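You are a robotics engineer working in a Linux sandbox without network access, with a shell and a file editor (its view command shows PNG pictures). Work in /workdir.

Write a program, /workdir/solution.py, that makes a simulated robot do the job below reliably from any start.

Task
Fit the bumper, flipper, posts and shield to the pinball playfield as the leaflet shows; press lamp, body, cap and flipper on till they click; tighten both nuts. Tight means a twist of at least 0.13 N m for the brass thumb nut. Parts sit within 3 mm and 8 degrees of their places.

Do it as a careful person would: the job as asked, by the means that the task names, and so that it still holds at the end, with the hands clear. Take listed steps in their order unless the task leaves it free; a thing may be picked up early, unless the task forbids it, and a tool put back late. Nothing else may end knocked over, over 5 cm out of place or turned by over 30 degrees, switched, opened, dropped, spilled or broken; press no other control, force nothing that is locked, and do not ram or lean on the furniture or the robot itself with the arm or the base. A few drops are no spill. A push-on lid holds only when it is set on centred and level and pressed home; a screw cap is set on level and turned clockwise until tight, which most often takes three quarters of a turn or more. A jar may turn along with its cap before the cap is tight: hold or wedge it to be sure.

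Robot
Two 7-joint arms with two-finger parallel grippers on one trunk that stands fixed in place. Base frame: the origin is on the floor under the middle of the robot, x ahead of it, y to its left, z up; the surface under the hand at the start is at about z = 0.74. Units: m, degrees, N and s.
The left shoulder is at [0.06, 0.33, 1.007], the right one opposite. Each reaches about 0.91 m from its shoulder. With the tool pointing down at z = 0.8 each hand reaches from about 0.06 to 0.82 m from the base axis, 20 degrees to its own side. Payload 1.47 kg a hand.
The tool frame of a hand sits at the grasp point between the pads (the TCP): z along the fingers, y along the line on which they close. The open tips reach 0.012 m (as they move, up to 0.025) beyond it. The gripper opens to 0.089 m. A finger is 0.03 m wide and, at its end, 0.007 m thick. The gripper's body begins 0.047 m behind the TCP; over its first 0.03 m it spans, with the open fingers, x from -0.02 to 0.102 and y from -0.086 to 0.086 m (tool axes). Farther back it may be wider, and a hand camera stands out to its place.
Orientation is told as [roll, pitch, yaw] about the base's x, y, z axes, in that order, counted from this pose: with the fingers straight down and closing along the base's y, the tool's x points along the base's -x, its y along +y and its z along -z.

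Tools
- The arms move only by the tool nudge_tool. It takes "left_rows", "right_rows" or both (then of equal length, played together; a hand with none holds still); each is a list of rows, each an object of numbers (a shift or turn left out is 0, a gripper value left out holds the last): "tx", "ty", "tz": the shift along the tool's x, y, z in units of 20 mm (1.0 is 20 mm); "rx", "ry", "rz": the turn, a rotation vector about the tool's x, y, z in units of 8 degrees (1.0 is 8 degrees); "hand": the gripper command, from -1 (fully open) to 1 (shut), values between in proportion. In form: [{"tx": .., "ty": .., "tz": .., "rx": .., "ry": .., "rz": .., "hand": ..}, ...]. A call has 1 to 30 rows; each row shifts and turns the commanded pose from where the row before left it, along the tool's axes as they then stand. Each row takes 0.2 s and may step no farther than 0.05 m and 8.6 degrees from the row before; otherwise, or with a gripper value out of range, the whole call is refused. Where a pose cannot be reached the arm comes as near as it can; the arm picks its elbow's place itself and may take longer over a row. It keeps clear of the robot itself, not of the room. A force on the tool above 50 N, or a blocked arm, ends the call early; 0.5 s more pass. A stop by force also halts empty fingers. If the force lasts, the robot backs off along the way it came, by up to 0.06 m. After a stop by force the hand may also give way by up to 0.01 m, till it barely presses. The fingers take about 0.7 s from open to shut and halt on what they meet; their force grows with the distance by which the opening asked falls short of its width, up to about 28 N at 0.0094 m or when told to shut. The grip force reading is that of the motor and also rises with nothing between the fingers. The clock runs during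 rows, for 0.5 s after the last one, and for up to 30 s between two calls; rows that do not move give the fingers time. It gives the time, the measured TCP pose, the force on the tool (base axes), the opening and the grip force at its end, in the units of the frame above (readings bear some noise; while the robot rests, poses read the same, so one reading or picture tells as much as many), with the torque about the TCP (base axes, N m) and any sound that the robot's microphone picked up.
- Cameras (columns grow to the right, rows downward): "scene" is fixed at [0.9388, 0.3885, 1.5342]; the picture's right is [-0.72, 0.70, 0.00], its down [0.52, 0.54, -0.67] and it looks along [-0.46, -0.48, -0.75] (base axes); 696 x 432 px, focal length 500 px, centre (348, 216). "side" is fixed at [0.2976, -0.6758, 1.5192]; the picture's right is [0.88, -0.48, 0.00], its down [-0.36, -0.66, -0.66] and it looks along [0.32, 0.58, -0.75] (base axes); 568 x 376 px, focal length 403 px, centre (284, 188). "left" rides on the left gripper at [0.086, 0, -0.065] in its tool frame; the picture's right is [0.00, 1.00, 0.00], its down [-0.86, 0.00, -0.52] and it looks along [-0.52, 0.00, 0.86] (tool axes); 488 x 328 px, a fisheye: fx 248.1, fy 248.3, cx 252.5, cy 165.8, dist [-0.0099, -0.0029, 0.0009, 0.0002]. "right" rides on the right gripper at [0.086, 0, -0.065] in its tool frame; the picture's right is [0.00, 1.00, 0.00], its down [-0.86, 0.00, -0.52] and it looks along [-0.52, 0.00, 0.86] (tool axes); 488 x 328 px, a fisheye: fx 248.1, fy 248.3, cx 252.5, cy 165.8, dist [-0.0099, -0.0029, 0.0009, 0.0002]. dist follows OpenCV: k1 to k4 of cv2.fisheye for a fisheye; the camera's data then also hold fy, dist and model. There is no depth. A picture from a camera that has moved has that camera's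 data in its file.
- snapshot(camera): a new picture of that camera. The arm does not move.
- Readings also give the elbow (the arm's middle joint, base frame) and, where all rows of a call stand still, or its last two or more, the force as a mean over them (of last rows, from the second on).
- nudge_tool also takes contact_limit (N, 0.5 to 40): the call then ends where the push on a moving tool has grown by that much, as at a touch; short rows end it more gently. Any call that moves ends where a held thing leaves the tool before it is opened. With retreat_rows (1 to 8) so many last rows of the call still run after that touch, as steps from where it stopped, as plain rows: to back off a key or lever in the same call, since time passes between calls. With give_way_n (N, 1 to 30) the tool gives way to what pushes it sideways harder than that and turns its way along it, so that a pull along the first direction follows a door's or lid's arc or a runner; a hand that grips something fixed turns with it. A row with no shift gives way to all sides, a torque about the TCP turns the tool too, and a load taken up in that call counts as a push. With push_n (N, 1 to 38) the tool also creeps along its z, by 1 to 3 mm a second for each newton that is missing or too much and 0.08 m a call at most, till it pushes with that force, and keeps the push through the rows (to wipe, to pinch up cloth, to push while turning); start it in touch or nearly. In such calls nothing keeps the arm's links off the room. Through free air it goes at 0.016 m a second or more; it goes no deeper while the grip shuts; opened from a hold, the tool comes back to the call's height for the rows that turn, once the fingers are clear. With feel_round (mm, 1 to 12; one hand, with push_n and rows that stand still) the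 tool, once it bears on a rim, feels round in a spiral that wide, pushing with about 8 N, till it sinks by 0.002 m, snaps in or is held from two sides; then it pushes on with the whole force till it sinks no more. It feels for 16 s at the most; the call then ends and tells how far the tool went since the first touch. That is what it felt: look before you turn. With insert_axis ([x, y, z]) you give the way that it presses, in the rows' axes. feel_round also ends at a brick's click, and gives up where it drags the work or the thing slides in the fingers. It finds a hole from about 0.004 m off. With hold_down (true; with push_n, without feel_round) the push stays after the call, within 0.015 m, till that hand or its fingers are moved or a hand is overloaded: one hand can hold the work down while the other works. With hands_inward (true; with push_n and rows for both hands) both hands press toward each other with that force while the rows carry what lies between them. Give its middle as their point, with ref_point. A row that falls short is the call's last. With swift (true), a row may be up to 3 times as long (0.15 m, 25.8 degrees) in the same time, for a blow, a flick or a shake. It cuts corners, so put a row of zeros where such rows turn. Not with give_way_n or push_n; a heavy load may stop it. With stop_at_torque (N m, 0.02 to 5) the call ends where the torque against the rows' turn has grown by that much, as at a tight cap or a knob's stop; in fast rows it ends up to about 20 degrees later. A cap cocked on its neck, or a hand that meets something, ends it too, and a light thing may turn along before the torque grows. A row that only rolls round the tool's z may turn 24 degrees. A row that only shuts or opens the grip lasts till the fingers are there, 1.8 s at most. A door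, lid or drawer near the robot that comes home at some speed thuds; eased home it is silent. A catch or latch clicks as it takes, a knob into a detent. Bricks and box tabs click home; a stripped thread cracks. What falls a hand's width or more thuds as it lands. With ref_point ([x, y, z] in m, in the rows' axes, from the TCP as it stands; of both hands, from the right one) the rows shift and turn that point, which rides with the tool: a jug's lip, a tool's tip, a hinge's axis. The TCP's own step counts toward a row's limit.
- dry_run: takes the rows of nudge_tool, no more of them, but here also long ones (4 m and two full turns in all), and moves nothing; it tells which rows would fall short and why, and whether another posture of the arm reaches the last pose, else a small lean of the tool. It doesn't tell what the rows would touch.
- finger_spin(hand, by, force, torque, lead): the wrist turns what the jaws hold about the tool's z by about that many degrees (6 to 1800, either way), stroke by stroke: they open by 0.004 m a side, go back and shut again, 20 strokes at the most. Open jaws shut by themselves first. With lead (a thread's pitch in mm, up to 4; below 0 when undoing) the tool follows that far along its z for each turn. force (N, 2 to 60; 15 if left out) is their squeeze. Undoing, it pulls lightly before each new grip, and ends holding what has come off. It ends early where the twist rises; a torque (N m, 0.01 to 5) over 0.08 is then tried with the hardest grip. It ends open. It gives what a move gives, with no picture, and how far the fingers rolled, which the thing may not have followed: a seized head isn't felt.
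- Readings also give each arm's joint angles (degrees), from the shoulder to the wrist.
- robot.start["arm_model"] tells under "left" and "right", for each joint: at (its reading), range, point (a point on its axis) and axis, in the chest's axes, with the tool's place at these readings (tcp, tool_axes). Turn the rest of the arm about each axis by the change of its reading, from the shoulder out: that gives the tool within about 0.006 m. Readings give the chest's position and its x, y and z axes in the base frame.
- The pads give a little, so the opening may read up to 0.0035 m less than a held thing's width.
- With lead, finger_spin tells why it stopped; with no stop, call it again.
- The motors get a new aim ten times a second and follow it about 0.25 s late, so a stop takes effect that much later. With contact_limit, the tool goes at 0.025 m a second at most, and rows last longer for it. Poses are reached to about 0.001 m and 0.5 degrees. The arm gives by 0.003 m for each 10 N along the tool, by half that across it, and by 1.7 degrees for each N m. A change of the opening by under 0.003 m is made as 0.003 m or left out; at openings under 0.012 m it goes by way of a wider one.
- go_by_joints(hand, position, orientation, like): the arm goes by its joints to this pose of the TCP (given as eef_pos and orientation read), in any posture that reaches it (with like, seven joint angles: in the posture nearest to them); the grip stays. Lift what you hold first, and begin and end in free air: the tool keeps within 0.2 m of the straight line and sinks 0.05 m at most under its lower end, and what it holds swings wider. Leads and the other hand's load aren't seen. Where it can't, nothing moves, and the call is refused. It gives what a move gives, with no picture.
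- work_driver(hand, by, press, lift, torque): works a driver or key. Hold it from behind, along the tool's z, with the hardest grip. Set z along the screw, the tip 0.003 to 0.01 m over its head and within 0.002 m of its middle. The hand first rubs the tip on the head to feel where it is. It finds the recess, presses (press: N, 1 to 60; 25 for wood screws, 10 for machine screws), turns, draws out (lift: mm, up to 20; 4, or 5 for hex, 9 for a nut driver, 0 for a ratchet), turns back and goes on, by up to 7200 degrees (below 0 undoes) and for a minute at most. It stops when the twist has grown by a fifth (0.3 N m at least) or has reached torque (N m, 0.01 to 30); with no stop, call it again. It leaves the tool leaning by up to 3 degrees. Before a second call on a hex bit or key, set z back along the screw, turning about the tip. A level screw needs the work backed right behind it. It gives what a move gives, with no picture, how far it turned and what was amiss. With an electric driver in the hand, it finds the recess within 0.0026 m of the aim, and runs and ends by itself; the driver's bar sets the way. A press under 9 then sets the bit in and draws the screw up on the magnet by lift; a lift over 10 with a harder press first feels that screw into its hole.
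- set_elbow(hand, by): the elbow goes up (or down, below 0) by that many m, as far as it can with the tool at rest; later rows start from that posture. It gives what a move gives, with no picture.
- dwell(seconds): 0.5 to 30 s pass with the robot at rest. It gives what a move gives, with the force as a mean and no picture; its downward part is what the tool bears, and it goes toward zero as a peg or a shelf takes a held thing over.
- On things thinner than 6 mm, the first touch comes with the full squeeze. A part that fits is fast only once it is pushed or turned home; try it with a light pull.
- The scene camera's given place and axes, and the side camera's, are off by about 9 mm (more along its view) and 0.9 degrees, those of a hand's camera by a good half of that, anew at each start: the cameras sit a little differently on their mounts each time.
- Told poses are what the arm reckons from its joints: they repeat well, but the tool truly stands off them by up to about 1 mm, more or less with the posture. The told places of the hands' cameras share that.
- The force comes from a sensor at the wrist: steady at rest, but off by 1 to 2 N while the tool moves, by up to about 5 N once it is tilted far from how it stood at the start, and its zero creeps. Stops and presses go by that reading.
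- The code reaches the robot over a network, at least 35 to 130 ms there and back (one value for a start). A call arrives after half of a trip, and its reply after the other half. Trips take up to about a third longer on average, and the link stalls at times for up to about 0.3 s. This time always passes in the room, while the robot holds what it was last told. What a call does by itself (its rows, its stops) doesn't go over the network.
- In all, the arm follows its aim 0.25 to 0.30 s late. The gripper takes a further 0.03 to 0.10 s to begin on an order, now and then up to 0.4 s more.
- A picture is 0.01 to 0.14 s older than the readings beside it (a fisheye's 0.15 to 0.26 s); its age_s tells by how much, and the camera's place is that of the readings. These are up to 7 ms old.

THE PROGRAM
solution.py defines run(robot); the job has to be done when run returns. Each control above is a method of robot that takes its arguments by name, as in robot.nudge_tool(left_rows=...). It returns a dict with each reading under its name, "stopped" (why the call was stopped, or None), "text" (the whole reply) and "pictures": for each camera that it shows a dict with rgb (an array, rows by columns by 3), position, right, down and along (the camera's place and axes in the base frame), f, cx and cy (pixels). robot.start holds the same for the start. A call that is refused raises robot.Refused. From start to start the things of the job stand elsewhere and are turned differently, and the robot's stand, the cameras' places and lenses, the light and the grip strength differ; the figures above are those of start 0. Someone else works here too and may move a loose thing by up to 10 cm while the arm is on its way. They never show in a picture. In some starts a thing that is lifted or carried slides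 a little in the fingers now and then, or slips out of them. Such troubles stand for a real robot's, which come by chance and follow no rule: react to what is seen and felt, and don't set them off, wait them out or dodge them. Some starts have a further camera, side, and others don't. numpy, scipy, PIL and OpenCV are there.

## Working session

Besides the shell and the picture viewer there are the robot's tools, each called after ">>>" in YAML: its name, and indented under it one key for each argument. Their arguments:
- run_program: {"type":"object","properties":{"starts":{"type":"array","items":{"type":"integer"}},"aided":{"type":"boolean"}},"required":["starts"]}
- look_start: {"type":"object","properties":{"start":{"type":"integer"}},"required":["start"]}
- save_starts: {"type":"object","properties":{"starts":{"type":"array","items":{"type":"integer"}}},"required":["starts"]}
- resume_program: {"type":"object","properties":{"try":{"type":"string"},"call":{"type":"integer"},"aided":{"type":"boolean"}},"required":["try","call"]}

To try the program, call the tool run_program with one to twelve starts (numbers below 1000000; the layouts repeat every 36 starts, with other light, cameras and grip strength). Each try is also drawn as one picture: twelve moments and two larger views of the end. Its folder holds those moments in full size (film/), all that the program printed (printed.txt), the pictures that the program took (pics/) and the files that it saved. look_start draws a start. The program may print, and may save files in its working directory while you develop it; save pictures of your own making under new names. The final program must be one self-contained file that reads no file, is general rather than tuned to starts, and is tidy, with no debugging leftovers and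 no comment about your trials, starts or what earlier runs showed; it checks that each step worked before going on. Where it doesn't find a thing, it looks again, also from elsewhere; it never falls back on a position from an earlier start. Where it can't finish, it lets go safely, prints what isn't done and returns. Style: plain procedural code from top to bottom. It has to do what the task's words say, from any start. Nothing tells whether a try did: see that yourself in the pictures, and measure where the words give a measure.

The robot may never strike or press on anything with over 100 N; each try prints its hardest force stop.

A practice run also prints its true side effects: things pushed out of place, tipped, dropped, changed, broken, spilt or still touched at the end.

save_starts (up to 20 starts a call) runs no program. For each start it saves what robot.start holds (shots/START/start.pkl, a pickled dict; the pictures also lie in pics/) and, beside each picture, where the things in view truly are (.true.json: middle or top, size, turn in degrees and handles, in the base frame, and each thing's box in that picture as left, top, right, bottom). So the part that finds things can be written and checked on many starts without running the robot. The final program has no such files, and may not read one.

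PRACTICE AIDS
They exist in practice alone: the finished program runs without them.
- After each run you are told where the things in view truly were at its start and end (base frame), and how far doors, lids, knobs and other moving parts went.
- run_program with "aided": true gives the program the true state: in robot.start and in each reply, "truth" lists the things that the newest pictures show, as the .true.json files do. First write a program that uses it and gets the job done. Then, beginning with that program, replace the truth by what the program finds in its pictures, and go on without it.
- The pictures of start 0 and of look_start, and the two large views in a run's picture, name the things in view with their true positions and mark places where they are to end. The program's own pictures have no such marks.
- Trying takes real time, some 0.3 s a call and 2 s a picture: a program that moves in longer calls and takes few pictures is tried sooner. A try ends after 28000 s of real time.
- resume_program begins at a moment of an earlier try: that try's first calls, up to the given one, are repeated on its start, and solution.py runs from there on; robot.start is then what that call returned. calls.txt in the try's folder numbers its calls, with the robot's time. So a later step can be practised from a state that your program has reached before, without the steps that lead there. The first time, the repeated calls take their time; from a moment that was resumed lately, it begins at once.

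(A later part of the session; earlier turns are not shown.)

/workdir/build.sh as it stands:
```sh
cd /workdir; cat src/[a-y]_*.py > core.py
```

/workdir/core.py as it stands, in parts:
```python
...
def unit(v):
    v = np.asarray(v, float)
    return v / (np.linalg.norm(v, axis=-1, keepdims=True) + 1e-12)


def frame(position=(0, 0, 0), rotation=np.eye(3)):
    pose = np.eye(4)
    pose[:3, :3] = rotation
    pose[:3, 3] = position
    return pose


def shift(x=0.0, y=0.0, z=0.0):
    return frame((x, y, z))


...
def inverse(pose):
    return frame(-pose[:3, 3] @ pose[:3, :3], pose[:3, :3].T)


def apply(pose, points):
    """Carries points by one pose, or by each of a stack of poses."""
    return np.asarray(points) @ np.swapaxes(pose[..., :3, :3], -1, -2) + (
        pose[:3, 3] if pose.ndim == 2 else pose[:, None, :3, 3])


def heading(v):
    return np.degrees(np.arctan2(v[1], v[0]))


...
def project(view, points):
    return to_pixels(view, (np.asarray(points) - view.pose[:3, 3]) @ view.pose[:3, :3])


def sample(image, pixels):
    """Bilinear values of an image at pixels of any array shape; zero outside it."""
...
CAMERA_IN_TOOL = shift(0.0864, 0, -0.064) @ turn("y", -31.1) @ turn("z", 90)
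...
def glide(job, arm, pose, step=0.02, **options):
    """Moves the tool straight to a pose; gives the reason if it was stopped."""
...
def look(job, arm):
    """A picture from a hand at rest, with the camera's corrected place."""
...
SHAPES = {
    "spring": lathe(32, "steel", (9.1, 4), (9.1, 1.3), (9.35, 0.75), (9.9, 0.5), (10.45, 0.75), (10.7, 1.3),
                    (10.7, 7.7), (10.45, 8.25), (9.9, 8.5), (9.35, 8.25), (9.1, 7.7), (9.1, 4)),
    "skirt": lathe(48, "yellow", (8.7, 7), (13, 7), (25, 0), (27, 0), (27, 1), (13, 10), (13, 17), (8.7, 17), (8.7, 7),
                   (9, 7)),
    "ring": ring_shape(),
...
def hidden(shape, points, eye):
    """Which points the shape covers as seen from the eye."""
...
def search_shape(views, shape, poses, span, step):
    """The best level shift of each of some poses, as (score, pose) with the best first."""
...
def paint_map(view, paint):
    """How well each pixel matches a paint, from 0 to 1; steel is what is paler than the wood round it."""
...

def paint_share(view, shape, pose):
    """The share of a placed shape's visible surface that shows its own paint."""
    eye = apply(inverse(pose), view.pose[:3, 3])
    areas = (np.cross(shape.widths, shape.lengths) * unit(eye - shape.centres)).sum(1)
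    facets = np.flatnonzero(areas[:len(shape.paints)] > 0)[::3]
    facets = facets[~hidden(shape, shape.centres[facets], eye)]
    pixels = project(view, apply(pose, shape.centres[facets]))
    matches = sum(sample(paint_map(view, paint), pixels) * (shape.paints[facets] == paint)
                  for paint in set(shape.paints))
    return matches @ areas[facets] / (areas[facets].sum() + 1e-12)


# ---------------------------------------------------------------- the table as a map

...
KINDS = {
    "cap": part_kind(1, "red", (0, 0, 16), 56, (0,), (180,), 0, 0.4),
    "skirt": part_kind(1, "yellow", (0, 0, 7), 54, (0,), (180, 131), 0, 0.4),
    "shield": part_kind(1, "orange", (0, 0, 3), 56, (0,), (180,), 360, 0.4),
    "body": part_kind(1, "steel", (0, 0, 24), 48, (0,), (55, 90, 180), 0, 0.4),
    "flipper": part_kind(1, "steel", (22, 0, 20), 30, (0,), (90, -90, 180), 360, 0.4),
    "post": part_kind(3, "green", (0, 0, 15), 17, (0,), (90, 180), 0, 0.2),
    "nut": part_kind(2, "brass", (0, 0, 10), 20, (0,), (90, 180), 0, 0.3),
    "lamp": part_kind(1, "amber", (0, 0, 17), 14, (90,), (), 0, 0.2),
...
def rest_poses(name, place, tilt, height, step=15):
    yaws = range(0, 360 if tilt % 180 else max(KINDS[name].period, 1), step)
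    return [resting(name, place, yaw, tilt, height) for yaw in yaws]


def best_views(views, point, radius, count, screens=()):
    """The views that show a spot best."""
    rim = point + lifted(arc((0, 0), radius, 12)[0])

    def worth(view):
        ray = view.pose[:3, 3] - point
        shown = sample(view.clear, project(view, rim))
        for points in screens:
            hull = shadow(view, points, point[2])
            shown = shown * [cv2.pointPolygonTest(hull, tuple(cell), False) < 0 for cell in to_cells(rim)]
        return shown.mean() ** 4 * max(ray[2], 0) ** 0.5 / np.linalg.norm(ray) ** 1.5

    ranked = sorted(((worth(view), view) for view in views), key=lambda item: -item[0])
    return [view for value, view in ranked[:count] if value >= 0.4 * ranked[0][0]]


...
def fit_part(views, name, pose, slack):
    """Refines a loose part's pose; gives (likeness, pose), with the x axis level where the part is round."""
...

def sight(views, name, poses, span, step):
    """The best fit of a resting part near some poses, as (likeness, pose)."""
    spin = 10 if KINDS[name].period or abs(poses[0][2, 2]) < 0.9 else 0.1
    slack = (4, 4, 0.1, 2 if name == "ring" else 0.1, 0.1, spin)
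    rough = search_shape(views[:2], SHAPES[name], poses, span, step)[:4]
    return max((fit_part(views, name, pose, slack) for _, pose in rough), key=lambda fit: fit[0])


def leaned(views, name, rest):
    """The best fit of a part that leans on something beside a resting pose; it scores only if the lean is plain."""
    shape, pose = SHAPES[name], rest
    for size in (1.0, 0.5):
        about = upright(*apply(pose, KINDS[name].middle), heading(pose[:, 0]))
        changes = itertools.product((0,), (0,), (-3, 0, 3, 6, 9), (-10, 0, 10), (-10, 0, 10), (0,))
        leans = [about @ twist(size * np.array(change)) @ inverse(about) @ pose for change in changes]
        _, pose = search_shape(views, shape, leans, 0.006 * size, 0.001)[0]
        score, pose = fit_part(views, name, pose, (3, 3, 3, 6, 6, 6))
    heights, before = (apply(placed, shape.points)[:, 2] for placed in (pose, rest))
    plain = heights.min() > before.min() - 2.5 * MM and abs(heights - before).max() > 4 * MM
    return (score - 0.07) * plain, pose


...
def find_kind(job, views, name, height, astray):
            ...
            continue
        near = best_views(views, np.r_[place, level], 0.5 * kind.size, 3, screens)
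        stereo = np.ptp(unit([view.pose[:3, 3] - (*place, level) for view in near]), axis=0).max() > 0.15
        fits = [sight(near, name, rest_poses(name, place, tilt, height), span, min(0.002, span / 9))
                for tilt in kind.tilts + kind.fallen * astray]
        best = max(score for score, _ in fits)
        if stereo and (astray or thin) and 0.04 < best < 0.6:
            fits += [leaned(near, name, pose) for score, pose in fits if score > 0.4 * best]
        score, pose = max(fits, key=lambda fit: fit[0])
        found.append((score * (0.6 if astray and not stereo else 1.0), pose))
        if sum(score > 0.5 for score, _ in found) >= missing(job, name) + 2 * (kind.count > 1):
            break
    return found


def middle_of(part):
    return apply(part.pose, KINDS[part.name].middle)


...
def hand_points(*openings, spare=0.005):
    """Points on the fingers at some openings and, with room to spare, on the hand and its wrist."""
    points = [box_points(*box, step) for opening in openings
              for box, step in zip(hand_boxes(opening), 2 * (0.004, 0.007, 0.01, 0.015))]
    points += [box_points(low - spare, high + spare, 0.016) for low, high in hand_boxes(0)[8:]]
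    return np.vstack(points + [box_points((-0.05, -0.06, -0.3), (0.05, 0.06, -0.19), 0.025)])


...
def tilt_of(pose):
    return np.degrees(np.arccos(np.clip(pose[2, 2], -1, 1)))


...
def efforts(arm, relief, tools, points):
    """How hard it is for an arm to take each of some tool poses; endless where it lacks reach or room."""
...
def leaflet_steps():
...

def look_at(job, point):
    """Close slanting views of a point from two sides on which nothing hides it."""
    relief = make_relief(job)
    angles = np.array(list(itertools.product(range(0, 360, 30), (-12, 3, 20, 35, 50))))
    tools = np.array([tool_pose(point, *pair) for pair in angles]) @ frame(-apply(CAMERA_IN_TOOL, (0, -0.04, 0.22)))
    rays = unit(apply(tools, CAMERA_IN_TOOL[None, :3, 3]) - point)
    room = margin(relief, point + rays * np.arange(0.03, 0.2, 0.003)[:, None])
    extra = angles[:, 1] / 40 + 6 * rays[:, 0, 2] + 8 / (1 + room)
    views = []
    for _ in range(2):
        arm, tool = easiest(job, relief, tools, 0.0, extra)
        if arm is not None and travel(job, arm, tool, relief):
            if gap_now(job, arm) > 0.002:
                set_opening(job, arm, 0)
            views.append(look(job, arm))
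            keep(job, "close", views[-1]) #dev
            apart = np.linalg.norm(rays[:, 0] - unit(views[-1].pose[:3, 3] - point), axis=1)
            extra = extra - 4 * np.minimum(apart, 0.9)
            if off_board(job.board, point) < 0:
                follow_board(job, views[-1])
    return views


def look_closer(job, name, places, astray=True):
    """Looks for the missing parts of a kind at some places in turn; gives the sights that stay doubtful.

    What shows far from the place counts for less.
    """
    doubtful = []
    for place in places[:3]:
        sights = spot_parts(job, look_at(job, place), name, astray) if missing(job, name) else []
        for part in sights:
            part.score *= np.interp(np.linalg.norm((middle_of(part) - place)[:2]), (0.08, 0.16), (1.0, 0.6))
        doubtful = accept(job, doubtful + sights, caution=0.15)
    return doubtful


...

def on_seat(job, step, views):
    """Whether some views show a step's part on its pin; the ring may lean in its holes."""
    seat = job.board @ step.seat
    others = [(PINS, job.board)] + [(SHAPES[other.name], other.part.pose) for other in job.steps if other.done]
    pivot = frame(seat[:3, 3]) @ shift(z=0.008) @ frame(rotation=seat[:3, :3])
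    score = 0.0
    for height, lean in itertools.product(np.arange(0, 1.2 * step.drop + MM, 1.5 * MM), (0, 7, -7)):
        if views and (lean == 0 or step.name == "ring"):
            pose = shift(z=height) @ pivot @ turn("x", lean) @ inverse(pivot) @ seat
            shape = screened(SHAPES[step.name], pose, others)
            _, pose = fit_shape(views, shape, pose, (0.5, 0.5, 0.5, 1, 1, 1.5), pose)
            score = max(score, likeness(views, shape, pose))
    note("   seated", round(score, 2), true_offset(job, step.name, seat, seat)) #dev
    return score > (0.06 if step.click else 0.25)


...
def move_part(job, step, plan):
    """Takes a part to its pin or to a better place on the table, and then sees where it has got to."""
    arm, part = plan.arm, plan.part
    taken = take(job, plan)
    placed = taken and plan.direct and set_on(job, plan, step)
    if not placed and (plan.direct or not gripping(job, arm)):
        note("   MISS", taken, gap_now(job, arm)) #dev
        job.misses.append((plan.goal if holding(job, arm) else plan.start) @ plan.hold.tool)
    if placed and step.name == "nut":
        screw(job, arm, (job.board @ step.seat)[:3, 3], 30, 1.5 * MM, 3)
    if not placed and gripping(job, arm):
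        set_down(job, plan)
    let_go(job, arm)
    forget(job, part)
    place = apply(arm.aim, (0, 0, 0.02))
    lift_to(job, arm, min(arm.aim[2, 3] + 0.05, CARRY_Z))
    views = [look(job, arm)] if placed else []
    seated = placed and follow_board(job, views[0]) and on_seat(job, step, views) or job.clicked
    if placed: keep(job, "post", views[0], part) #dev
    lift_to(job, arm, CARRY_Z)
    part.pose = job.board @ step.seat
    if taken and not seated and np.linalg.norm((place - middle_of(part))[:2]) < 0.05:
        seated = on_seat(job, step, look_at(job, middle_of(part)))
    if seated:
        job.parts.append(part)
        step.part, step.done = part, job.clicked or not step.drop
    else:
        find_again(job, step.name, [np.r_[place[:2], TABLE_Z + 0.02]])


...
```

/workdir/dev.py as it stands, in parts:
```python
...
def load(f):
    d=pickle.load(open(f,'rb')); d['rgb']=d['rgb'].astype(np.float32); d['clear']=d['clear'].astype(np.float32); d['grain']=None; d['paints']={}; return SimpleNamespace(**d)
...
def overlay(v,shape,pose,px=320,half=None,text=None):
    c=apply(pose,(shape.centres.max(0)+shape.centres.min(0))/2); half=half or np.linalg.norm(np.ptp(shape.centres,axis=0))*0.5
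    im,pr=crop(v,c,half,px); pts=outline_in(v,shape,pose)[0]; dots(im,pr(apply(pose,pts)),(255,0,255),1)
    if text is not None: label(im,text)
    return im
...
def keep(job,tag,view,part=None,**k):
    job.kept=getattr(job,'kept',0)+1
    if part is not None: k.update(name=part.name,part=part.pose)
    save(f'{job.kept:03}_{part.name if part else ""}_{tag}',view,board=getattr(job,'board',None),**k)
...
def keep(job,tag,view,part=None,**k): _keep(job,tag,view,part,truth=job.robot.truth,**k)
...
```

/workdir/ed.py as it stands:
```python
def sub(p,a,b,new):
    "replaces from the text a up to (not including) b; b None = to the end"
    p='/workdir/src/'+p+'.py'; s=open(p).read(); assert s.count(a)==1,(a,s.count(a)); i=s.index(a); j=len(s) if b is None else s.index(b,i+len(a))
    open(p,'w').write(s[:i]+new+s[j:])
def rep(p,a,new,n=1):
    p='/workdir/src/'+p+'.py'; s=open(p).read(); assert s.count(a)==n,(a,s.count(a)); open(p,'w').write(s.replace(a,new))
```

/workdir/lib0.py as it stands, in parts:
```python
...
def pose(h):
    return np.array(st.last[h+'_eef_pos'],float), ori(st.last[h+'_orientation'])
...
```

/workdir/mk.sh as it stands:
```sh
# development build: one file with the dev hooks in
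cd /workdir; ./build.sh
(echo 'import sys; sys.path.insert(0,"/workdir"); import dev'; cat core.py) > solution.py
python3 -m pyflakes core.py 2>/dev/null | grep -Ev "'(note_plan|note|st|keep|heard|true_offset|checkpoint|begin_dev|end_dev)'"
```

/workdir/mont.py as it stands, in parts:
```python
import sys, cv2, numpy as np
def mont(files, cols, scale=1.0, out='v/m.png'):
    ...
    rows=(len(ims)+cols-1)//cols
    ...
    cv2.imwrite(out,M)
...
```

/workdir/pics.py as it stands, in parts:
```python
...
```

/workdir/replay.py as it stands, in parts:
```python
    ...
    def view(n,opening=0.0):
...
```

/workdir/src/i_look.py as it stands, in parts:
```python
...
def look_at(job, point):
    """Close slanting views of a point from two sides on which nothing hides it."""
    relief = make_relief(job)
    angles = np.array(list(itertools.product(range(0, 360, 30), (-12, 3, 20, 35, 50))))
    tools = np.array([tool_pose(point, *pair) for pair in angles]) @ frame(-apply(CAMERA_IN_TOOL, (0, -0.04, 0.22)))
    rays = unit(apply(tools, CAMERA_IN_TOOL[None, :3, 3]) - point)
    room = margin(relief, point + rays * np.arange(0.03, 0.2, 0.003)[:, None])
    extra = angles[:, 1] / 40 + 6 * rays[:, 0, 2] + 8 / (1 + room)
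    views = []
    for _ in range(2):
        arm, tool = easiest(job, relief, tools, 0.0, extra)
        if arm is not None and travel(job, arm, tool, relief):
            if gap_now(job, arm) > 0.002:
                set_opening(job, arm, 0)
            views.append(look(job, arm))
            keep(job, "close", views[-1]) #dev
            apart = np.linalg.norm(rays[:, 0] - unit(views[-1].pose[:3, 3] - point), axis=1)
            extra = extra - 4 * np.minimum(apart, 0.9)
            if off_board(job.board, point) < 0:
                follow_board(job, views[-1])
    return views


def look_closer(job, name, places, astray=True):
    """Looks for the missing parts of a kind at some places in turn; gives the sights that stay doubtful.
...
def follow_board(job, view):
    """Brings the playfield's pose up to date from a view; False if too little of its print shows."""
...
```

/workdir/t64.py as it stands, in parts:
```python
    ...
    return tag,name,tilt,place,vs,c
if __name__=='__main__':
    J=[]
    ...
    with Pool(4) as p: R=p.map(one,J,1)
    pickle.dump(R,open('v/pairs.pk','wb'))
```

```bash
cd /workdir && cat > t65.py <<'EOF'
from replay import *
builtins.note=lambda *a:None
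R=pickle.load(open('v/pairs.pk','rb'))
def visible(view,shape,pose,k=1):
    eye = apply(inverse(pose), view.pose[:3, 3])
    areas = (np.cross(shape.widths, shape.lengths) * unit(eye - shape.centres)).sum(1)
    f = np.flatnonzero(areas[:len(shape.paints)] > 0)[::k]
    f = f[~hidden(shape, shape.centres[f], eye)]
    return f,areas[f]
def uneven(view,shape,pose):
    "colour difference between facets that face the same way, over that between all"
    f,a=visible(view,shape,pose)
    c=sample(view.rgb,project(view,apply(pose,shape.centres[f])))
    d=np.linalg.norm(c[:,None]-c,axis=2); w=np.outer(a,a); np.fill_diagonal(w,0)
    same=(shape.normals[f]@shape.normals[f].T>0.995)&(shape.paints[f][:,None]==shape.paints[f])
    ws=w*same; per=(d*ws).sum(1)/(ws.sum(1)+1e-30); has=ws.sum(1)>0
    return (per*a*has).sum()/(a*has).sum(),(d*w).sum()/w.sum()
if __name__=='__main__':
    out=[]
    for tag,name,tilt,place,vs,C in R:
        rows=[]
        for t,r,sc,p in C:
            u=np.array([uneven(v,SHAPES[name],p) for v in vs]); rows.append((t,r,sc,np.mean(u[:,0]/(u[:,1]+20)),u[:,0].mean(),heading(p[:,0])))
        out.append(np.array(rows))
    pickle.dump(out,open('v/pairs_u.pk','wb'))
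    for (tag,name,tilt,*_),A in sorted(zip(R,out),key=lambda x:x[0][1]):
        if name not in('nut','ring','post'): continue
        ok=abs(A[:,0]-tilt)<12
        if not ok.any(): print(tag,name,tilt,'no hyp'); continue
        s=f'{tag[1:].replace("_start","/"):10} {name:5}{tilt:4}'
        for S in (A[:,2],A[:,2]*(1-A[:,3])):
            i=np.where(ok,S,-9).argmax(); j=np.where(~ok,S,-9).argmax()
            s+=f' | {S[i]:.2f} y{A[i,5]:4.0f} r{A[i,1]:2.0f} vs {S[j]:.2f}@{A[j,0]:3.0f} {"X" if S[j]>S[i] else " "}'
        print(s)
EOF
time python3 t65.py
```

```text
23/1/082   nut     0 | 0.57 y   0 r 0 vs 0.40@ 45   | 0.44 y   0 r 0 vs 0.16@ 45  
23/2/108   nut    90 | 0.43 y 176 r 0 vs 0.33@ 45   | 0.29 y 176 r 0 vs 0.14@ 45  
23/2/127   nut    90 | 0.36 y 169 r 0 vs 0.36@ 45   | 0.19 y -10 r 1 vs 0.18@ 45  
23/2/165   nut     0 | 0.49 y   0 r 0 vs 0.37@ 45   | 0.38 y   0 r 0 vs 0.16@ 45  
23/20/065  nut     0 | 0.82 y  -0 r 0 vs 0.64@ 45   | 0.60 y  -0 r 0 vs 0.36@ 45  
23/5/087   nut    90 | 0.43 y   8 r 6 vs 0.42@ 45   | 0.29 y   8 r 6 vs 0.17@ 45  
23/5/109   nut     0 | 0.57 y  -0 r 0 vs 0.43@ 45   | 0.41 y  -0 r 0 vs 0.21@ 45  
23/6/395   nut    90 | 0.28 y  71 r 1 vs 0.29@ 45 X | 0.15 y  71 r 1 vs 0.10@ 45  
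23/6/414   nut    90 | 0.42 y 143 r 1 vs 0.23@180   | 0.21 y 141 r 0 vs 0.10@ 45  
23/6/431   nut     0 | 0.77 y   0 r 0 vs 0.52@ 45   | 0.53 y   0 r 0 vs 0.19@ 45  
24/47/065  nut     0 | 0.85 y  -0 r 0 vs 0.58@ 45   | 0.58 y  -0 r 0 vs 0.28@ 45  
24/47/071  nut     0 | 0.81 y  -0 r 0 vs 0.55@ 45   | 0.55 y  -0 r 0 vs 0.28@ 45  
04/416     nut    90 | 0.31 y 126 r 0 vs 0.38@ 45 X | 0.18 y-151 r 5 vs 0.17@ 45  
04/422     nut    90 | 0.32 y-151 r 2 vs 0.32@ 45 X | 0.20 y-151 r 2 vs 0.14@ 45  
04/459     nut    90 | 0.29 y-154 r11 vs 0.36@ 45 X | 0.19 y-154 r11 vs 0.13@ 45  
04/537     nut    90 | 0.28 y-164 r 4 vs 0.35@  0 X | 0.19 y-164 r 4 vs 0.14@ 45  
04/543     nut    90 | 0.36 y-164 r 1 vs 0.40@ 45 X | 0.23 y-164 r 1 vs 0.14@ 45  
04/579     nut    90 | 0.30 y-164 r 3 vs 0.37@ 45 X | 0.20 y-164 r 3 vs 0.14@ 45  
23/1/063   post   94 | 0.53 y-176 r 1 vs 0.11@  0   | 0.39 y-176 r 1 vs 0.05@  0  
23/1/072   post    0 | 0.65 y  -0 r 0 vs 0.40@180   | 0.37 y  -0 r 0 vs 0.15@180  
23/2/083   post   94 | 0.54 y-155 r 1 vs 0.13@180   | 0.41 y-155 r 1 vs 0.07@180  
23/2/086   post   94 | 0.61 y 153 r 1 vs 0.14@  0   | 0.40 y 153 r 1 vs 0.05@  0  
23/2/098   post    0 | 0.63 y   0 r 0 vs 0.37@180   | 0.39 y   0 r 0 vs 0.18@180  
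23/20/046  post    0 | 0.67 y  -0 r 0 vs 0.41@180   | 0.39 y  -0 r 0 vs 0.16@180  
23/21/034  post    0 | 0.42 y   0 r 0 vs 0.28@180   | 0.23 y   0 r 0 vs 0.12@180  
23/21/058  post    0 | 0.55 y   0 r 0 vs 0.34@180   | 0.29 y   0 r 0 vs 0.16@180  
23/5/068   post   94 | 0.52 y-145 r 0 vs 0.15@180   | 0.35 y-145 r 0 vs 0.07@180  
23/5/077   post    0 | 0.62 y   0 r 0 vs 0.37@180   | 0.36 y   0 r 0 vs 0.15@180  
23/6/370   post   94 | 0.56 y -97 r 1 vs 0.16@180   | 0.39 y -97 r 1 vs 0.06@180  
23/6/373   post   94 | 0.61 y-137 r 4 vs 0.18@180   | 0.38 y-137 r 4 vs 0.06@180  
23/6/379   post    0 | 0.71 y   0 r 0 vs 0.43@180   | 0.44 y   0 r 0 vs 0.16@180  
23/6/385   post    0 | 0.63 y  -0 r 0 vs 0.40@180   | 0.37 y  -0 r 0 vs 0.13@180  
24/47/055  post    0 | 0.53 y  -0 r 0 vs 0.41@180   | 0.30 y  -0 r 0 vs 0.20@180  
23/1/021   ring   57 | 0.53 y 111 r 0 vs 0.26@ 36   | 0.30 y 111 r 0 vs 0.14@ 36  
23/18/021  ring   57 | 0.47 y  -4 r 0 vs 0.20@180   | 0.27 y  -4 r 0 vs 0.12@180  
23/19/021  ring   57 | 0.45 y  46 r 0 vs 0.16@ 36   | 0.24 y  46 r 0 vs 0.09@ 36  
23/2/021   ring   57 | 0.47 y-154 r 0 vs 0.19@ 36   | 0.23 y-154 r 0 vs 0.10@ 36  
23/2/033   ring   57 | 0.34 y-153 r 0 vs 0.13@ 36   | 0.20 y-153 r 0 vs 0.07@ 36  
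23/20/021  ring   57 | 0.37 y -93 r 0 vs 0.15@ 36   | 0.20 y -93 r 0 vs 0.09@ 36  
23/24/021  ring   57 | 0.33 y -62 r 0 vs 0.17@ 36   | 0.16 y -62 r 0 vs 0.09@ 36  
23/33/021  ring   57 | 0.52 y 103 r 0 vs 0.22@ 36   | 0.29 y 103 r 0 vs 0.10@ 36  
23/4/021   ring   57 | 0.31 y 117 r 0 vs 0.13@ 36   | 0.18 y 117 r 0 vs 0.07@ 36  
23/5/021   ring   57 | 0.25 y-152 r 0 vs 0.13@ 36   | 0.14 y-152 r 0 vs 0.07@ 36  
23/6/021   ring   57 | 0.49 y-100 r 0 vs 0.18@ 36   | 0.28 y-100 r 0 vs 0.10@ 36  
23/6/033   ring  180 | 0.55 y 135 r 0 vs 0.21@ 57   | 0.31 y 135 r 0 vs 0.10@ 57  
23/6/411   ring   57 | 0.16 y  76 r 0 vs 0.13@ 36   | 0.07 y  45 r 1 vs 0.07@180 X
23/7/021   ring   57 | 0.56 y -57 r 0 vs 0.21@ 36   | 0.36 y -57 r 0 vs 0.10@ 36  
24/39/021  ring    0 | 0.69 y  65 r 0 vs 0.33@ 57   | 0.42 y  65 r 0 vs 0.21@ 57  
24/44/021  ring   57 | 0.35 y-166 r 0 vs 0.17@ 36   | 0.20 y-166 r 0 vs 0.10@ 36  
24/44/034  ring   57 | 0.33 y-116 r 0 vs 0.13@ 36   | 0.18 y-116 r 0 vs 0.08@ 36  
24/46/021  ring   35 | 0.47 y 106 r 0 vs 0.19@180   | 0.28 y 106 r 0 vs 0.09@180  
24/47/021  ring   36 | 0.58 y  33 r 0 vs 0.32@ 57   | 0.25 y  33 r 0 vs 0.17@ 57  
24/48/021  ring   57 | 0.45 y 106 r 0 vs 0.17@ 36   | 0.25 y 106 r 0 vs 0.09@ 36  
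24/49/021  ring   57 | 0.52 y-102 r 0 vs 0.26@ 36   | 0.29 y-102 r 0 vs 0.13@ 36  
24/50/019  ring   35 | 0.59 y 161 r 0 vs 0.30@ 57   | 0.32 y 161 r 0 vs 0.16@ 57  
24/50/028  ring   57 | 0.51 y 135 r 0 vs 0.18@ 36   | 0.29 y 135 r 0 vs 0.11@ 36  
24/53/021  ring   36 | 0.50 y-136 r 0 vs 0.20@ 57   | 0.28 y-136 r 0 vs 0.10@ 57  
24/58/021  ring   57 | 0.42 y 109 r 0 vs 0.16@ 36   | 0.26 y 109 r 0 vs 0.10@ 36  
24/58/030  ring   57 | 0.53 y  45 r 0 vs 0.21@ 36   | 0.31 y  45 r 0 vs 0.12@ 36  
24/69/021  ring   57 | 0.53 y 103 r 0 vs 0.24@ 36   | 0.29 y 103 r 0 vs 0.10@ 36  
24/72/021  ring   57 | 0.35 y -93 r 0 vs 0.13@ 36   | 0.18 y -93 r 0 vs 0.08@ 36  
24/81/021  ring   36 | 0.57 y  11 r 0 vs 0.37@ 57   | 0.31 y  11 r 0 vs 0.22@ 57  
real	2m5.328s
user	3m55.295s
sys	0m10.858s
```

```bash
cd /workdir && cat > t66.py <<'EOF'
from replay import *
import collections
from multiprocessing import Pool
cv2.setNumThreads(1)
def one(d):
    out=[]; L=[]; builtins.note=lambda *a:L.append(a[1])
    fs=sorted(glob.glob(d+'/*_post.pkl')); names=[s.name for s in leaflet_steps()]
    if [f.split('/')[-1].split('_')[1] for f in fs]!=names: return out
    for i,f in enumerate(fs[:-1]):
        v=load(f); job=SimpleNamespace(board=v.board,steps=leaflet_steps())
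        for s in job.steps[:i+1]: s.part=SimpleNamespace(name=s.name,pose=v.board@s.seat); s.done=True
        on_seat(job,job.steps[i+1],[v]); out.append((names[i+1],L[-1]))
    v=load(sorted(glob.glob(d+'/*spring_hov.pkl'))[0]); job=SimpleNamespace(board=v.board,steps=leaflet_steps())
    on_seat(job,job.steps[0],[v]); out.append(('spring',L[-1]))
    return out
with Pool(2) as p: R=sum(p.map(one,sorted(glob.glob('runs/02[24]_*'))),[])
S=collections.defaultdict(list)
for n,s in R: S[n].append(float(s))
for n in S: print(n,len(S[n]),sorted(S[n])[::-1][:8])
EOF
time OMP_NUM_THREADS=1 OPENBLAS_NUM_THREADS=1 python3 t66.py; python3 pics.py 025_start104 1180 1480 0.5
```

```text
skirt 21 [0.05, 0.04, 0.03, 0.03, 0.03, 0.03, 0.03, 0.03]
ring 21 [0.15, 0.14, 0.13, 0.12, 0.11, 0.11, 0.1, 0.1]
lamp 21 [0.17, 0.16, 0.13, 0.12, 0.11, 0.11, 0.11, 0.1]
body 21 [0.05, 0.05, 0.05, 0.04, 0.04, 0.04, 0.04, 0.04]
cap 21 [0.11, 0.11, 0.09, 0.09, 0.09, 0.09, 0.07, 0.06]
flipper 21 [0.05, 0.05, 0.05, 0.05, 0.05, 0.04, 0.04, 0.04]
post 63 [0.11, 0.06, 0.05, 0.04, 0.02, 0.02, 0.01, 0.01]
shield 21 [0.05, 0.04, 0.04, 0.04, 0.04, 0.04, 0.03, 0.03]
nut 42 [0.11, 0.11, 0.08, 0.08, 0.08, 0.07, 0.07, 0.06]
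spring 21 [0.31, 0.23, 0.21, 0.19, 0.18, 0.17, 0.16, 0.16]
35
real	0m27.268s
user	0m48.030s
sys	0m1.374s
```

View /workdir/v/m.png

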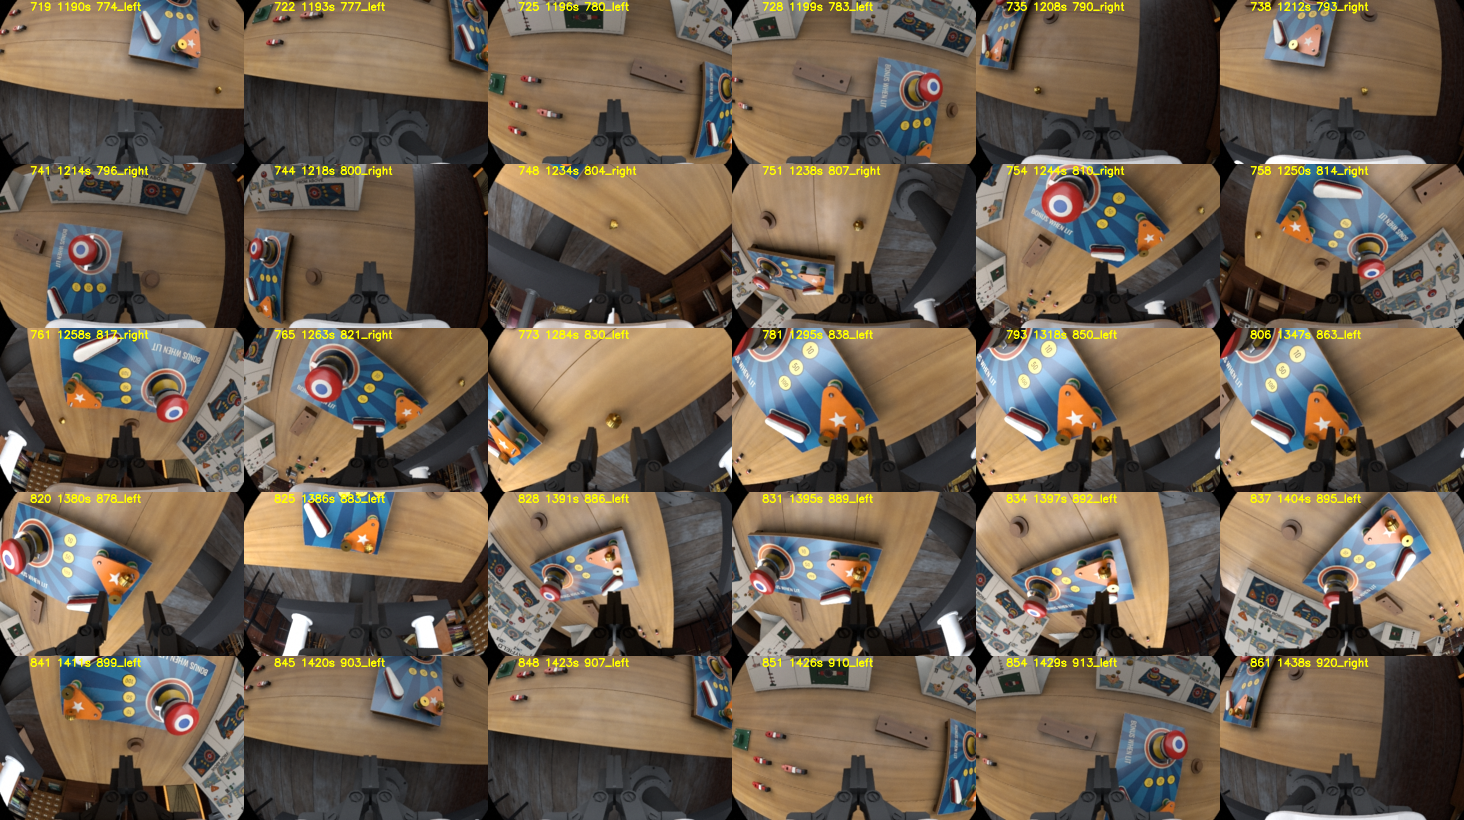

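```bash
cd /workdir && python3 - <<'EOF'
import glob,re
for f in sorted(glob.glob('runs/02[0-4]_*/log.txt')):
    L=open(f).read().split('\n'); cur=None; stage=[]
    for i,l in enumerate(L):
        if l and not l.startswith(' '): cur=l.split()[0]; stage=[]
        elif l.split(): stage.append(l.split()[0])
        if '!!' in l and ('left the tool' in l or 'slipped' in l):
            nx=next((x for x in L[i+1:] if re.match(r'\s+(found|seated)',x) or not x.startswith(' ')),'')
            print(f[6:-8].replace('_start','/'),cur,[s for s in stage if s!='!!'][-1:],nx.strip()[:48])
EOF
```

```text
20/17 body ['pressed'] cap left direct 1.4 tilts 0 0 t 398.3
20/19 body ['pressed'] cap left direct 1.3 tilts 0 0 t 300.7
20/20 body ['pressed'] cap left direct 1.3 tilts 0 0 t 355.7
20/20 flipper ['resight'] found flipper 0.83 [ 0.603 -0.243  0.76 ] 0
20/21 post ['resight'] found post 0.63 [ 0.683 -0.053  0.755] 0
20/23 ring ['refused'] found ring 0.42 [ 0.744 -0.051  0.782] 0
20/25 body ['pressed'] cap right direct 1.3 tilts 0 0 t 346.2
20/25 flipper ['resight'] flipper NO PLAN
20/25 nut ['resight'] found nut 0.74 [ 0.708 -0.467  0.75 ] 0
21/25 body ['pressed'] cap right direct c1.3 w56/70 az45 t-0 > az14 t-0
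21/25 post ['resight'] found post 0.66 [ 0.596 -0.483  0.755] 0 true [ 
22/15 post ['resight'] found post 0.66 [ 0.75  -0.169  0.755] 0 true [ 
22/26 body ['pressed'] cap left direct c2.9 w56/70 az-15 t10 > az-39 t1
22/26 nut ['resight'] found nut 0.71 [ 0.512 -0.41   0.75 ] 0 true [-0
22/31 body ['pressed'] cap left direct c1.5 w56/70 az75 t-0 > az13 t-0 
22/32 skirt ['resight'] found skirt 0.93 [0.652 0.22  0.75 ] 180 true [-
22/32 post ['resight'] found post 0.66 [ 0.519 -0.305  0.755] 0
22/33 nut ['strokes'] found nut 0.64 [0.698 0.098 0.784] 0 true [ 34.6
22/33 nut ['stroke'] found nut 0.62 [0.728 0.108 0.784] 0 true [  5.2
23/19 body ['pressed'] cap left direct c1.3 w56/70 az0 t-0 > az-33 t-0 
23/20 body ['pressed'] cap left direct c1.3 w56/70 az0 t0 > az-28 t-0 t
23/20 post ['resight'] found post 0.67 [ 0.502 -0.229  0.755] 0 true [-
23/21 body ['pressed'] cap left direct c1.4 w56/70 az-15 t0 > az-18 t0 
23/21 cap ['resight'] found cap 0.83 [0.481 0.204 0.756] 0 true [-0.4 
23/21 post ['resight'] found post 0.55 [0.448 0.071 0.755] 0 true [-0.9
23/33 body ['pressed'] cap left direct c1.3 w56/70 az0 t-0 > az-19 t-0 
23/33 shield ['board'] found shield 0.8 [0.86  0.021 0.761] 0 true [ 0.
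23/33 shield ['board'] found shield 0.8 [0.86  0.021 0.761] 0 true [ 0.
23/33 shield ['board'] found shield 0.8 [0.86  0.021 0.761] 0 true [ 0.
23/33 shield ['board'] found shield 0.8 [0.86  0.021 0.761] 0 true [ 0.
23/33 nut ['strokes'] found nut 0.41 [0.663 0.093 0.777] 180 true [ 50
23/5 body ['pressed'] cap right direct c2.6 w56/70 az15 t10 > az61 t10
23/6 ring ['grip'] found ring 0.34 [0.636 0.041 0.798] 55 true [ -8
23/6 ring ['grip'] found ring 0.2 [ 0.596 -0.201  0.774] 36 true [ 
23/6 ring ['grip'] found ring 0.31 [0.607 0.    0.798] 58 true [  8
23/6 body ['pressed'] TUMBLE cap left STAGE c10.1 w56/70 az15 t-36 > a
23/6 flipper ['resight'] found flipper 0.66 [0.487 0.119 0.752] 90 true [
23/7 body ['pressed'] TUMBLE cap NO PLAN
24/44 body ['pressed'] cap left direct c2.6 w56/70 az75 t10 > az-43 t10
24/47 body ['pressed'] cap left direct c1.3 w56/70 az0 t-0 > az-24 t-0 
24/69 body ['pressed'] cap left direct c1.3 w56/70 az-15 t-0 > az-19 t-
24/69 shield ['grip'] found shield 0.67 [ 0.583 -0.108  0.743] 0 true 
```

```bash
cd /workdir && cat > e10.py <<'EOF'
from ed import *
sub('f_find','def paint_share(','# ---------------------------------------------------------------- the table as a map','''def shown_facets(view, shape, pose, stride):
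    """Every so many of a placed shape's facets that a view shows, with their pixels and their shares of the area."""
    eye = apply(inverse(pose), view.pose[:3, 3])
    areas = (np.cross(shape.widths, shape.lengths) * unit(eye - shape.centres)).sum(1)
    facets = np.flatnonzero(areas[:len(shape.paints)] > 0)[::stride]
    facets = facets[~hidden(shape, shape.centres[facets], eye)]
    return facets, project(view, apply(pose, shape.centres[facets])), areas[facets] / (areas[facets].sum() + 1e-12)


def paint_share(view, shape, pose):
    """The share of a placed shape's visible surface that shows its own paint."""
    facets, pixels, shares = shown_facets(view, shape, pose, 3)
    return shares @ sum(sample(paint_map(view, paint), pixels) * (shape.paints[facets] == paint)
                        for paint in set(shape.paints))


def evenness(view, shape, pose):
    """How alike in colour those facets of a placed shape are that face the same way; 1 is best."""
    facets, pixels, shares = shown_facets(view, shape, pose, 1)
    colours, normals, paints = sample(view.rgb, pixels), shape.normals[facets], shape.paints[facets]
    differences = np.linalg.norm(colours[:, None] - colours, axis=2)
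    mates = (normals @ normals.T > 0.995) * (paints[:, None] == paints) * (1 - np.eye(len(facets))) * shares
    spread = shares @ ((differences * mates).sum(1) / (mates.sum(1) + 1e-12)) / (shares @ mates.any(1) + 1e-12)
    return max(1 - spread / (shares @ differences @ shares + 20), 0.1)


''')
sub('f_find','def sight(','def leaned(','''def ranked(views, name, fits):
    """Some fits, as (score, pose), with the best first; small round parts are told apart by their shading too."""
    def merit(fit):
        return fit[0] * np.mean([evenness(view, SHAPES[name], fit[1]) for view in views])

    return sorted(fits, key=merit if name in ("nut", "post") and len(fits) > 1 else lambda fit: fit[0], reverse=True)


def sight(views, name, poses, span, step):
    """The best fit of a resting part near some poses, as (likeness, pose)."""
    spin = 10 if KINDS[name].period or abs(poses[0][2, 2]) < 0.9 else 0.1
    slack = (4, 4, 0.1, 2 if name == "ring" else 0.1, 0.1, spin)
    rough = ranked(views, name, search_shape(views[:2], SHAPES[name], poses, span, step))[:4]
    return ranked(views, name, [fit_part(views, name, pose, slack) for _, pose in rough])[0]


''')
rep('f_find','''        score, pose = max(fits, key=lambda fit: fit[0])
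''','''        score, pose = ranked(near, name, fits)[0]
''')
rep('f_find','''    ranked = sorted(((worth(view), view) for view in views), key=lambda item: -item[0])
    return [view for value, view in ranked[:count] if value >= 0.4 * ranked[0][0]]''','''    rated = sorted(((worth(view), view) for view in views), key=lambda item: -item[0])
    return [view for value, view in rated[:count] if value >= 0.4 * rated[0][0]]''')
EOF
python3 e10.py; ./build.sh; cat > t67.py <<'EOF'
from replay import *
builtins.note=lambda *a:None
R=pickle.load(open('v/pairs.pk','rb')); ims=[]
for tag,name,tilt,place,vs,C in R:
    if name in('nut','post'):
        k=KINDS[name]; span=0.006+0.35*k.size; t0=time.time()
        fits=[sight(vs,name,rest_poses(name,np.array(place),t,0),span,span/9) for t in k.tilts+k.fallen]
        best=max(s for s,_ in fits)
        if best<0.6: fits+=[leaned(vs,name,p) for s,p in fits if s>0.4*best]
        s,p=ranked(vs,name,fits)[0]
        if name=='nut' or abs(tilt_of(p)-tilt)>8: print(tag,name,tilt,round(s,2),round(tilt_of(p)),round(heading(p[:,0])),round(time.time()-t0,1))
        if name=='nut' and tilt==90: ims+=[overlay(v,SHAPES[name],p,150,text=tag[-10:]) for v in vs]
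mont(ims,8)
EOF
python3 t67.py
```

```text
023_start1/082 nut 0 0.57 0 0 1.2
023_start2/108 nut 90 0.43 90 176 1.2
023_start2/127 nut 90 0.34 90 -10 1.3
023_start2/165 nut 0 0.49 0 0 1.2
023_start20/065 nut 0 0.82 0 0 0.5
023_start5/087 nut 90 0.43 90 8 1.4
023_start5/109 nut 0 0.57 0 0 1.2
023_start6/395 nut 90 0.28 90 71 1.3
023_start6/414 nut 90 0.41 90 141 1.2
023_start6/431 nut 0 0.77 0 0 0.4
024_start47/065 nut 0 0.85 0 0 0.5
024_start47/071 nut 0 0.81 0 0 0.5
104/416 nut 90 0.29 90 -151 1.3
104/422 nut 90 0.32 90 -151 1.2
104/459 nut 90 0.29 90 -154 1.2
104/537 nut 90 0.28 90 -164 1.3
104/543 nut 90 0.36 90 -164 1.2
104/579 nut 90 0.3 90 -164 1.3
```

View /workdir/v/m.png

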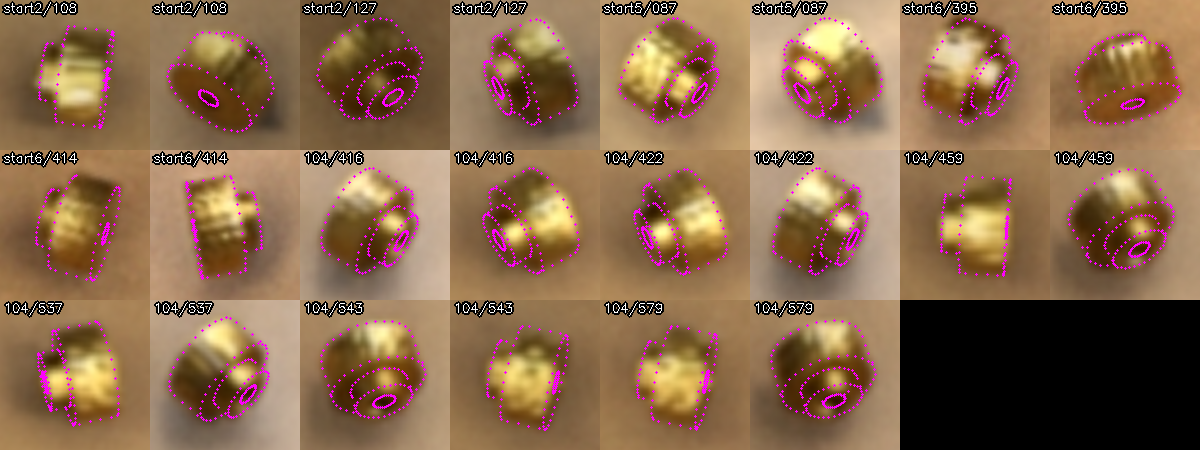

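```bash
cd /workdir && cat > e11.py <<'EOF'
from ed import *
rep('f_find','''(90, 180), 0, 0.3),''','''(90, 180), 0, 0.25),''')
rep('i_look','''def look_at(job, point):
    """Close slanting views of a point from two sides on which nothing hides it."""''','''def peer(job, arm, relief, way):
    """A view from as far along a way as leaves the hand room for a small part under it."""
    tools = np.array([frame(share * way) @ arm.aim for share in (0, 0.4, 0.7, 1)])
    usable = np.isfinite(efforts(arm, relief, shift(z=-0.035) @ tools, hand_points(0.0)))
    glide(job, arm, tools[np.flatnonzero(usable).max(initial=0)])
    view = look(job, arm)
    glide(job, arm, tools[0])
    return view


def look_at(job, point, name):
    """Close slanting views of a point where a part may be, from two sides on which nothing hides it."""''')
rep('i_look','''            views.append(look(job, arm))
            keep(job, "close"''','''            small = KINDS[name].size < 0.025
            way = 0.085 * unit(point - apply(tool, CAMERA_IN_TOOL[:3, 3]))
            views.append(peer(job, arm, relief, way) if small else look(job, arm))
            keep(job, "close"''')
rep('i_look','look_at(job, place)','look_at(job, place, name)')
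rep('i_look','''def on_seat(job, step, views):
    """Whether some views show a step's part on its pin; the ring may lean in its holes."""''','''def on_seat(job, step, views, felt):
    """Whether some views show a step's part on its pin; the ring may lean in its holes.

    A faint sight will do for what is yet to click, and for the thin spring if it was felt to go on.
    """''')
rep('i_look','''(0.06 if step.click else 0.25)''','''(0.06 if step.click or felt and step.name == "spring" else 0.21)''')
rep('k_run','on_seat(job, step, views)','on_seat(job, step, views, placed)')
rep('k_run','on_seat(job, step, look_at(job, middle_of(part)))','on_seat(job, step, look_at(job, middle_of(part), part.name), placed)')
EOF
python3 e11.py; sh mk.sh; python3 -c "import solution"; cat br.sh; echo $((104%36)) $((121%36))
```

```text
# brief: the unusual lines of some runs
for d in "$@"; do echo "== $(basename $d)"; awk '/^[a-z]+ (left|right|NO) (direct|STAGE|PLAN)/{h=$0; p=0; if($0~/STAGE|NO PLAN/){print; p=1}; go=1; next} go && /MISS|refused|posture|found|doubt|FAILED|END|   grip|   down|!!|   top|   feel|strokes|tight/ && !/torque grew/ {if(!p && $0!~/END/){print h; p=1}; print} !go && /doubt|refused|posture|!!/ && !/ring/{print}' $d/log.txt | sed -E "s/ +/ /g; s/\['touch'\]/T/g; s/ \[\]//; s/\[ /[/g; s/ \]/]/g; s/; the commanded pose.*//; s/\['the (left|right) tool went.*//" | cut -c1-130 | head -${N:-40}; done
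32 13
```

```bash
cd /workdir && cat > e12.py <<'EOF'
from ed import *
sub('i_look','''            small = KINDS[name].size < 0.025''','''            keep(job, "close"''','''            views.append(look(job, arm))
''')
rep('i_look','''                follow_board(job, views[-1])
''','''                follow_board(job, views[-1])
            if KINDS[name].size < 0.025:
                views.append(peer(job, arm, relief, 0.085 * unit(point - views[-1].pose[:3, 3])))
                keep(job, "peer", views[-1]) #dev
''')
EOF
python3 e12.py; sh mk.sh; python3 -c "import solution"; sed -n '/^def look_at/,/^def look_closer/p' src/i_look.py
```

```text
def look_at(job, point, name):
    """Close slanting views of a point where a part may be, from two sides on which nothing hides it."""
    relief = make_relief(job)
    angles = np.array(list(itertools.product(range(0, 360, 30), (-12, 3, 20, 35, 50))))
    tools = np.array([tool_pose(point, *pair) for pair in angles]) @ frame(-apply(CAMERA_IN_TOOL, (0, -0.04, 0.22)))
    rays = unit(apply(tools, CAMERA_IN_TOOL[None, :3, 3]) - point)
    room = margin(relief, point + rays * np.arange(0.03, 0.2, 0.003)[:, None])
    extra = angles[:, 1] / 40 + 6 * rays[:, 0, 2] + 8 / (1 + room)
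    views = []
    for _ in range(2):
        arm, tool = easiest(job, relief, tools, 0.0, extra)
        if arm is not None and travel(job, arm, tool, relief):
            if gap_now(job, arm) > 0.002:
                set_opening(job, arm, 0)
            views.append(look(job, arm))
            keep(job, "close", views[-1]) #dev
            apart = np.linalg.norm(rays[:, 0] - unit(views[-1].pose[:3, 3] - point), axis=1)
            extra = extra - 4 * np.minimum(apart, 0.9)
            if off_board(job.board, point) < 0:
                follow_board(job, views[-1])
            if KINDS[name].size < 0.025:
                views.append(peer(job, arm, relief, 0.085 * unit(point - views[-1].pose[:3, 3])))
                keep(job, "peer", views[-1]) #dev
    return views


def look_closer(job, name, places, astray=True):
```

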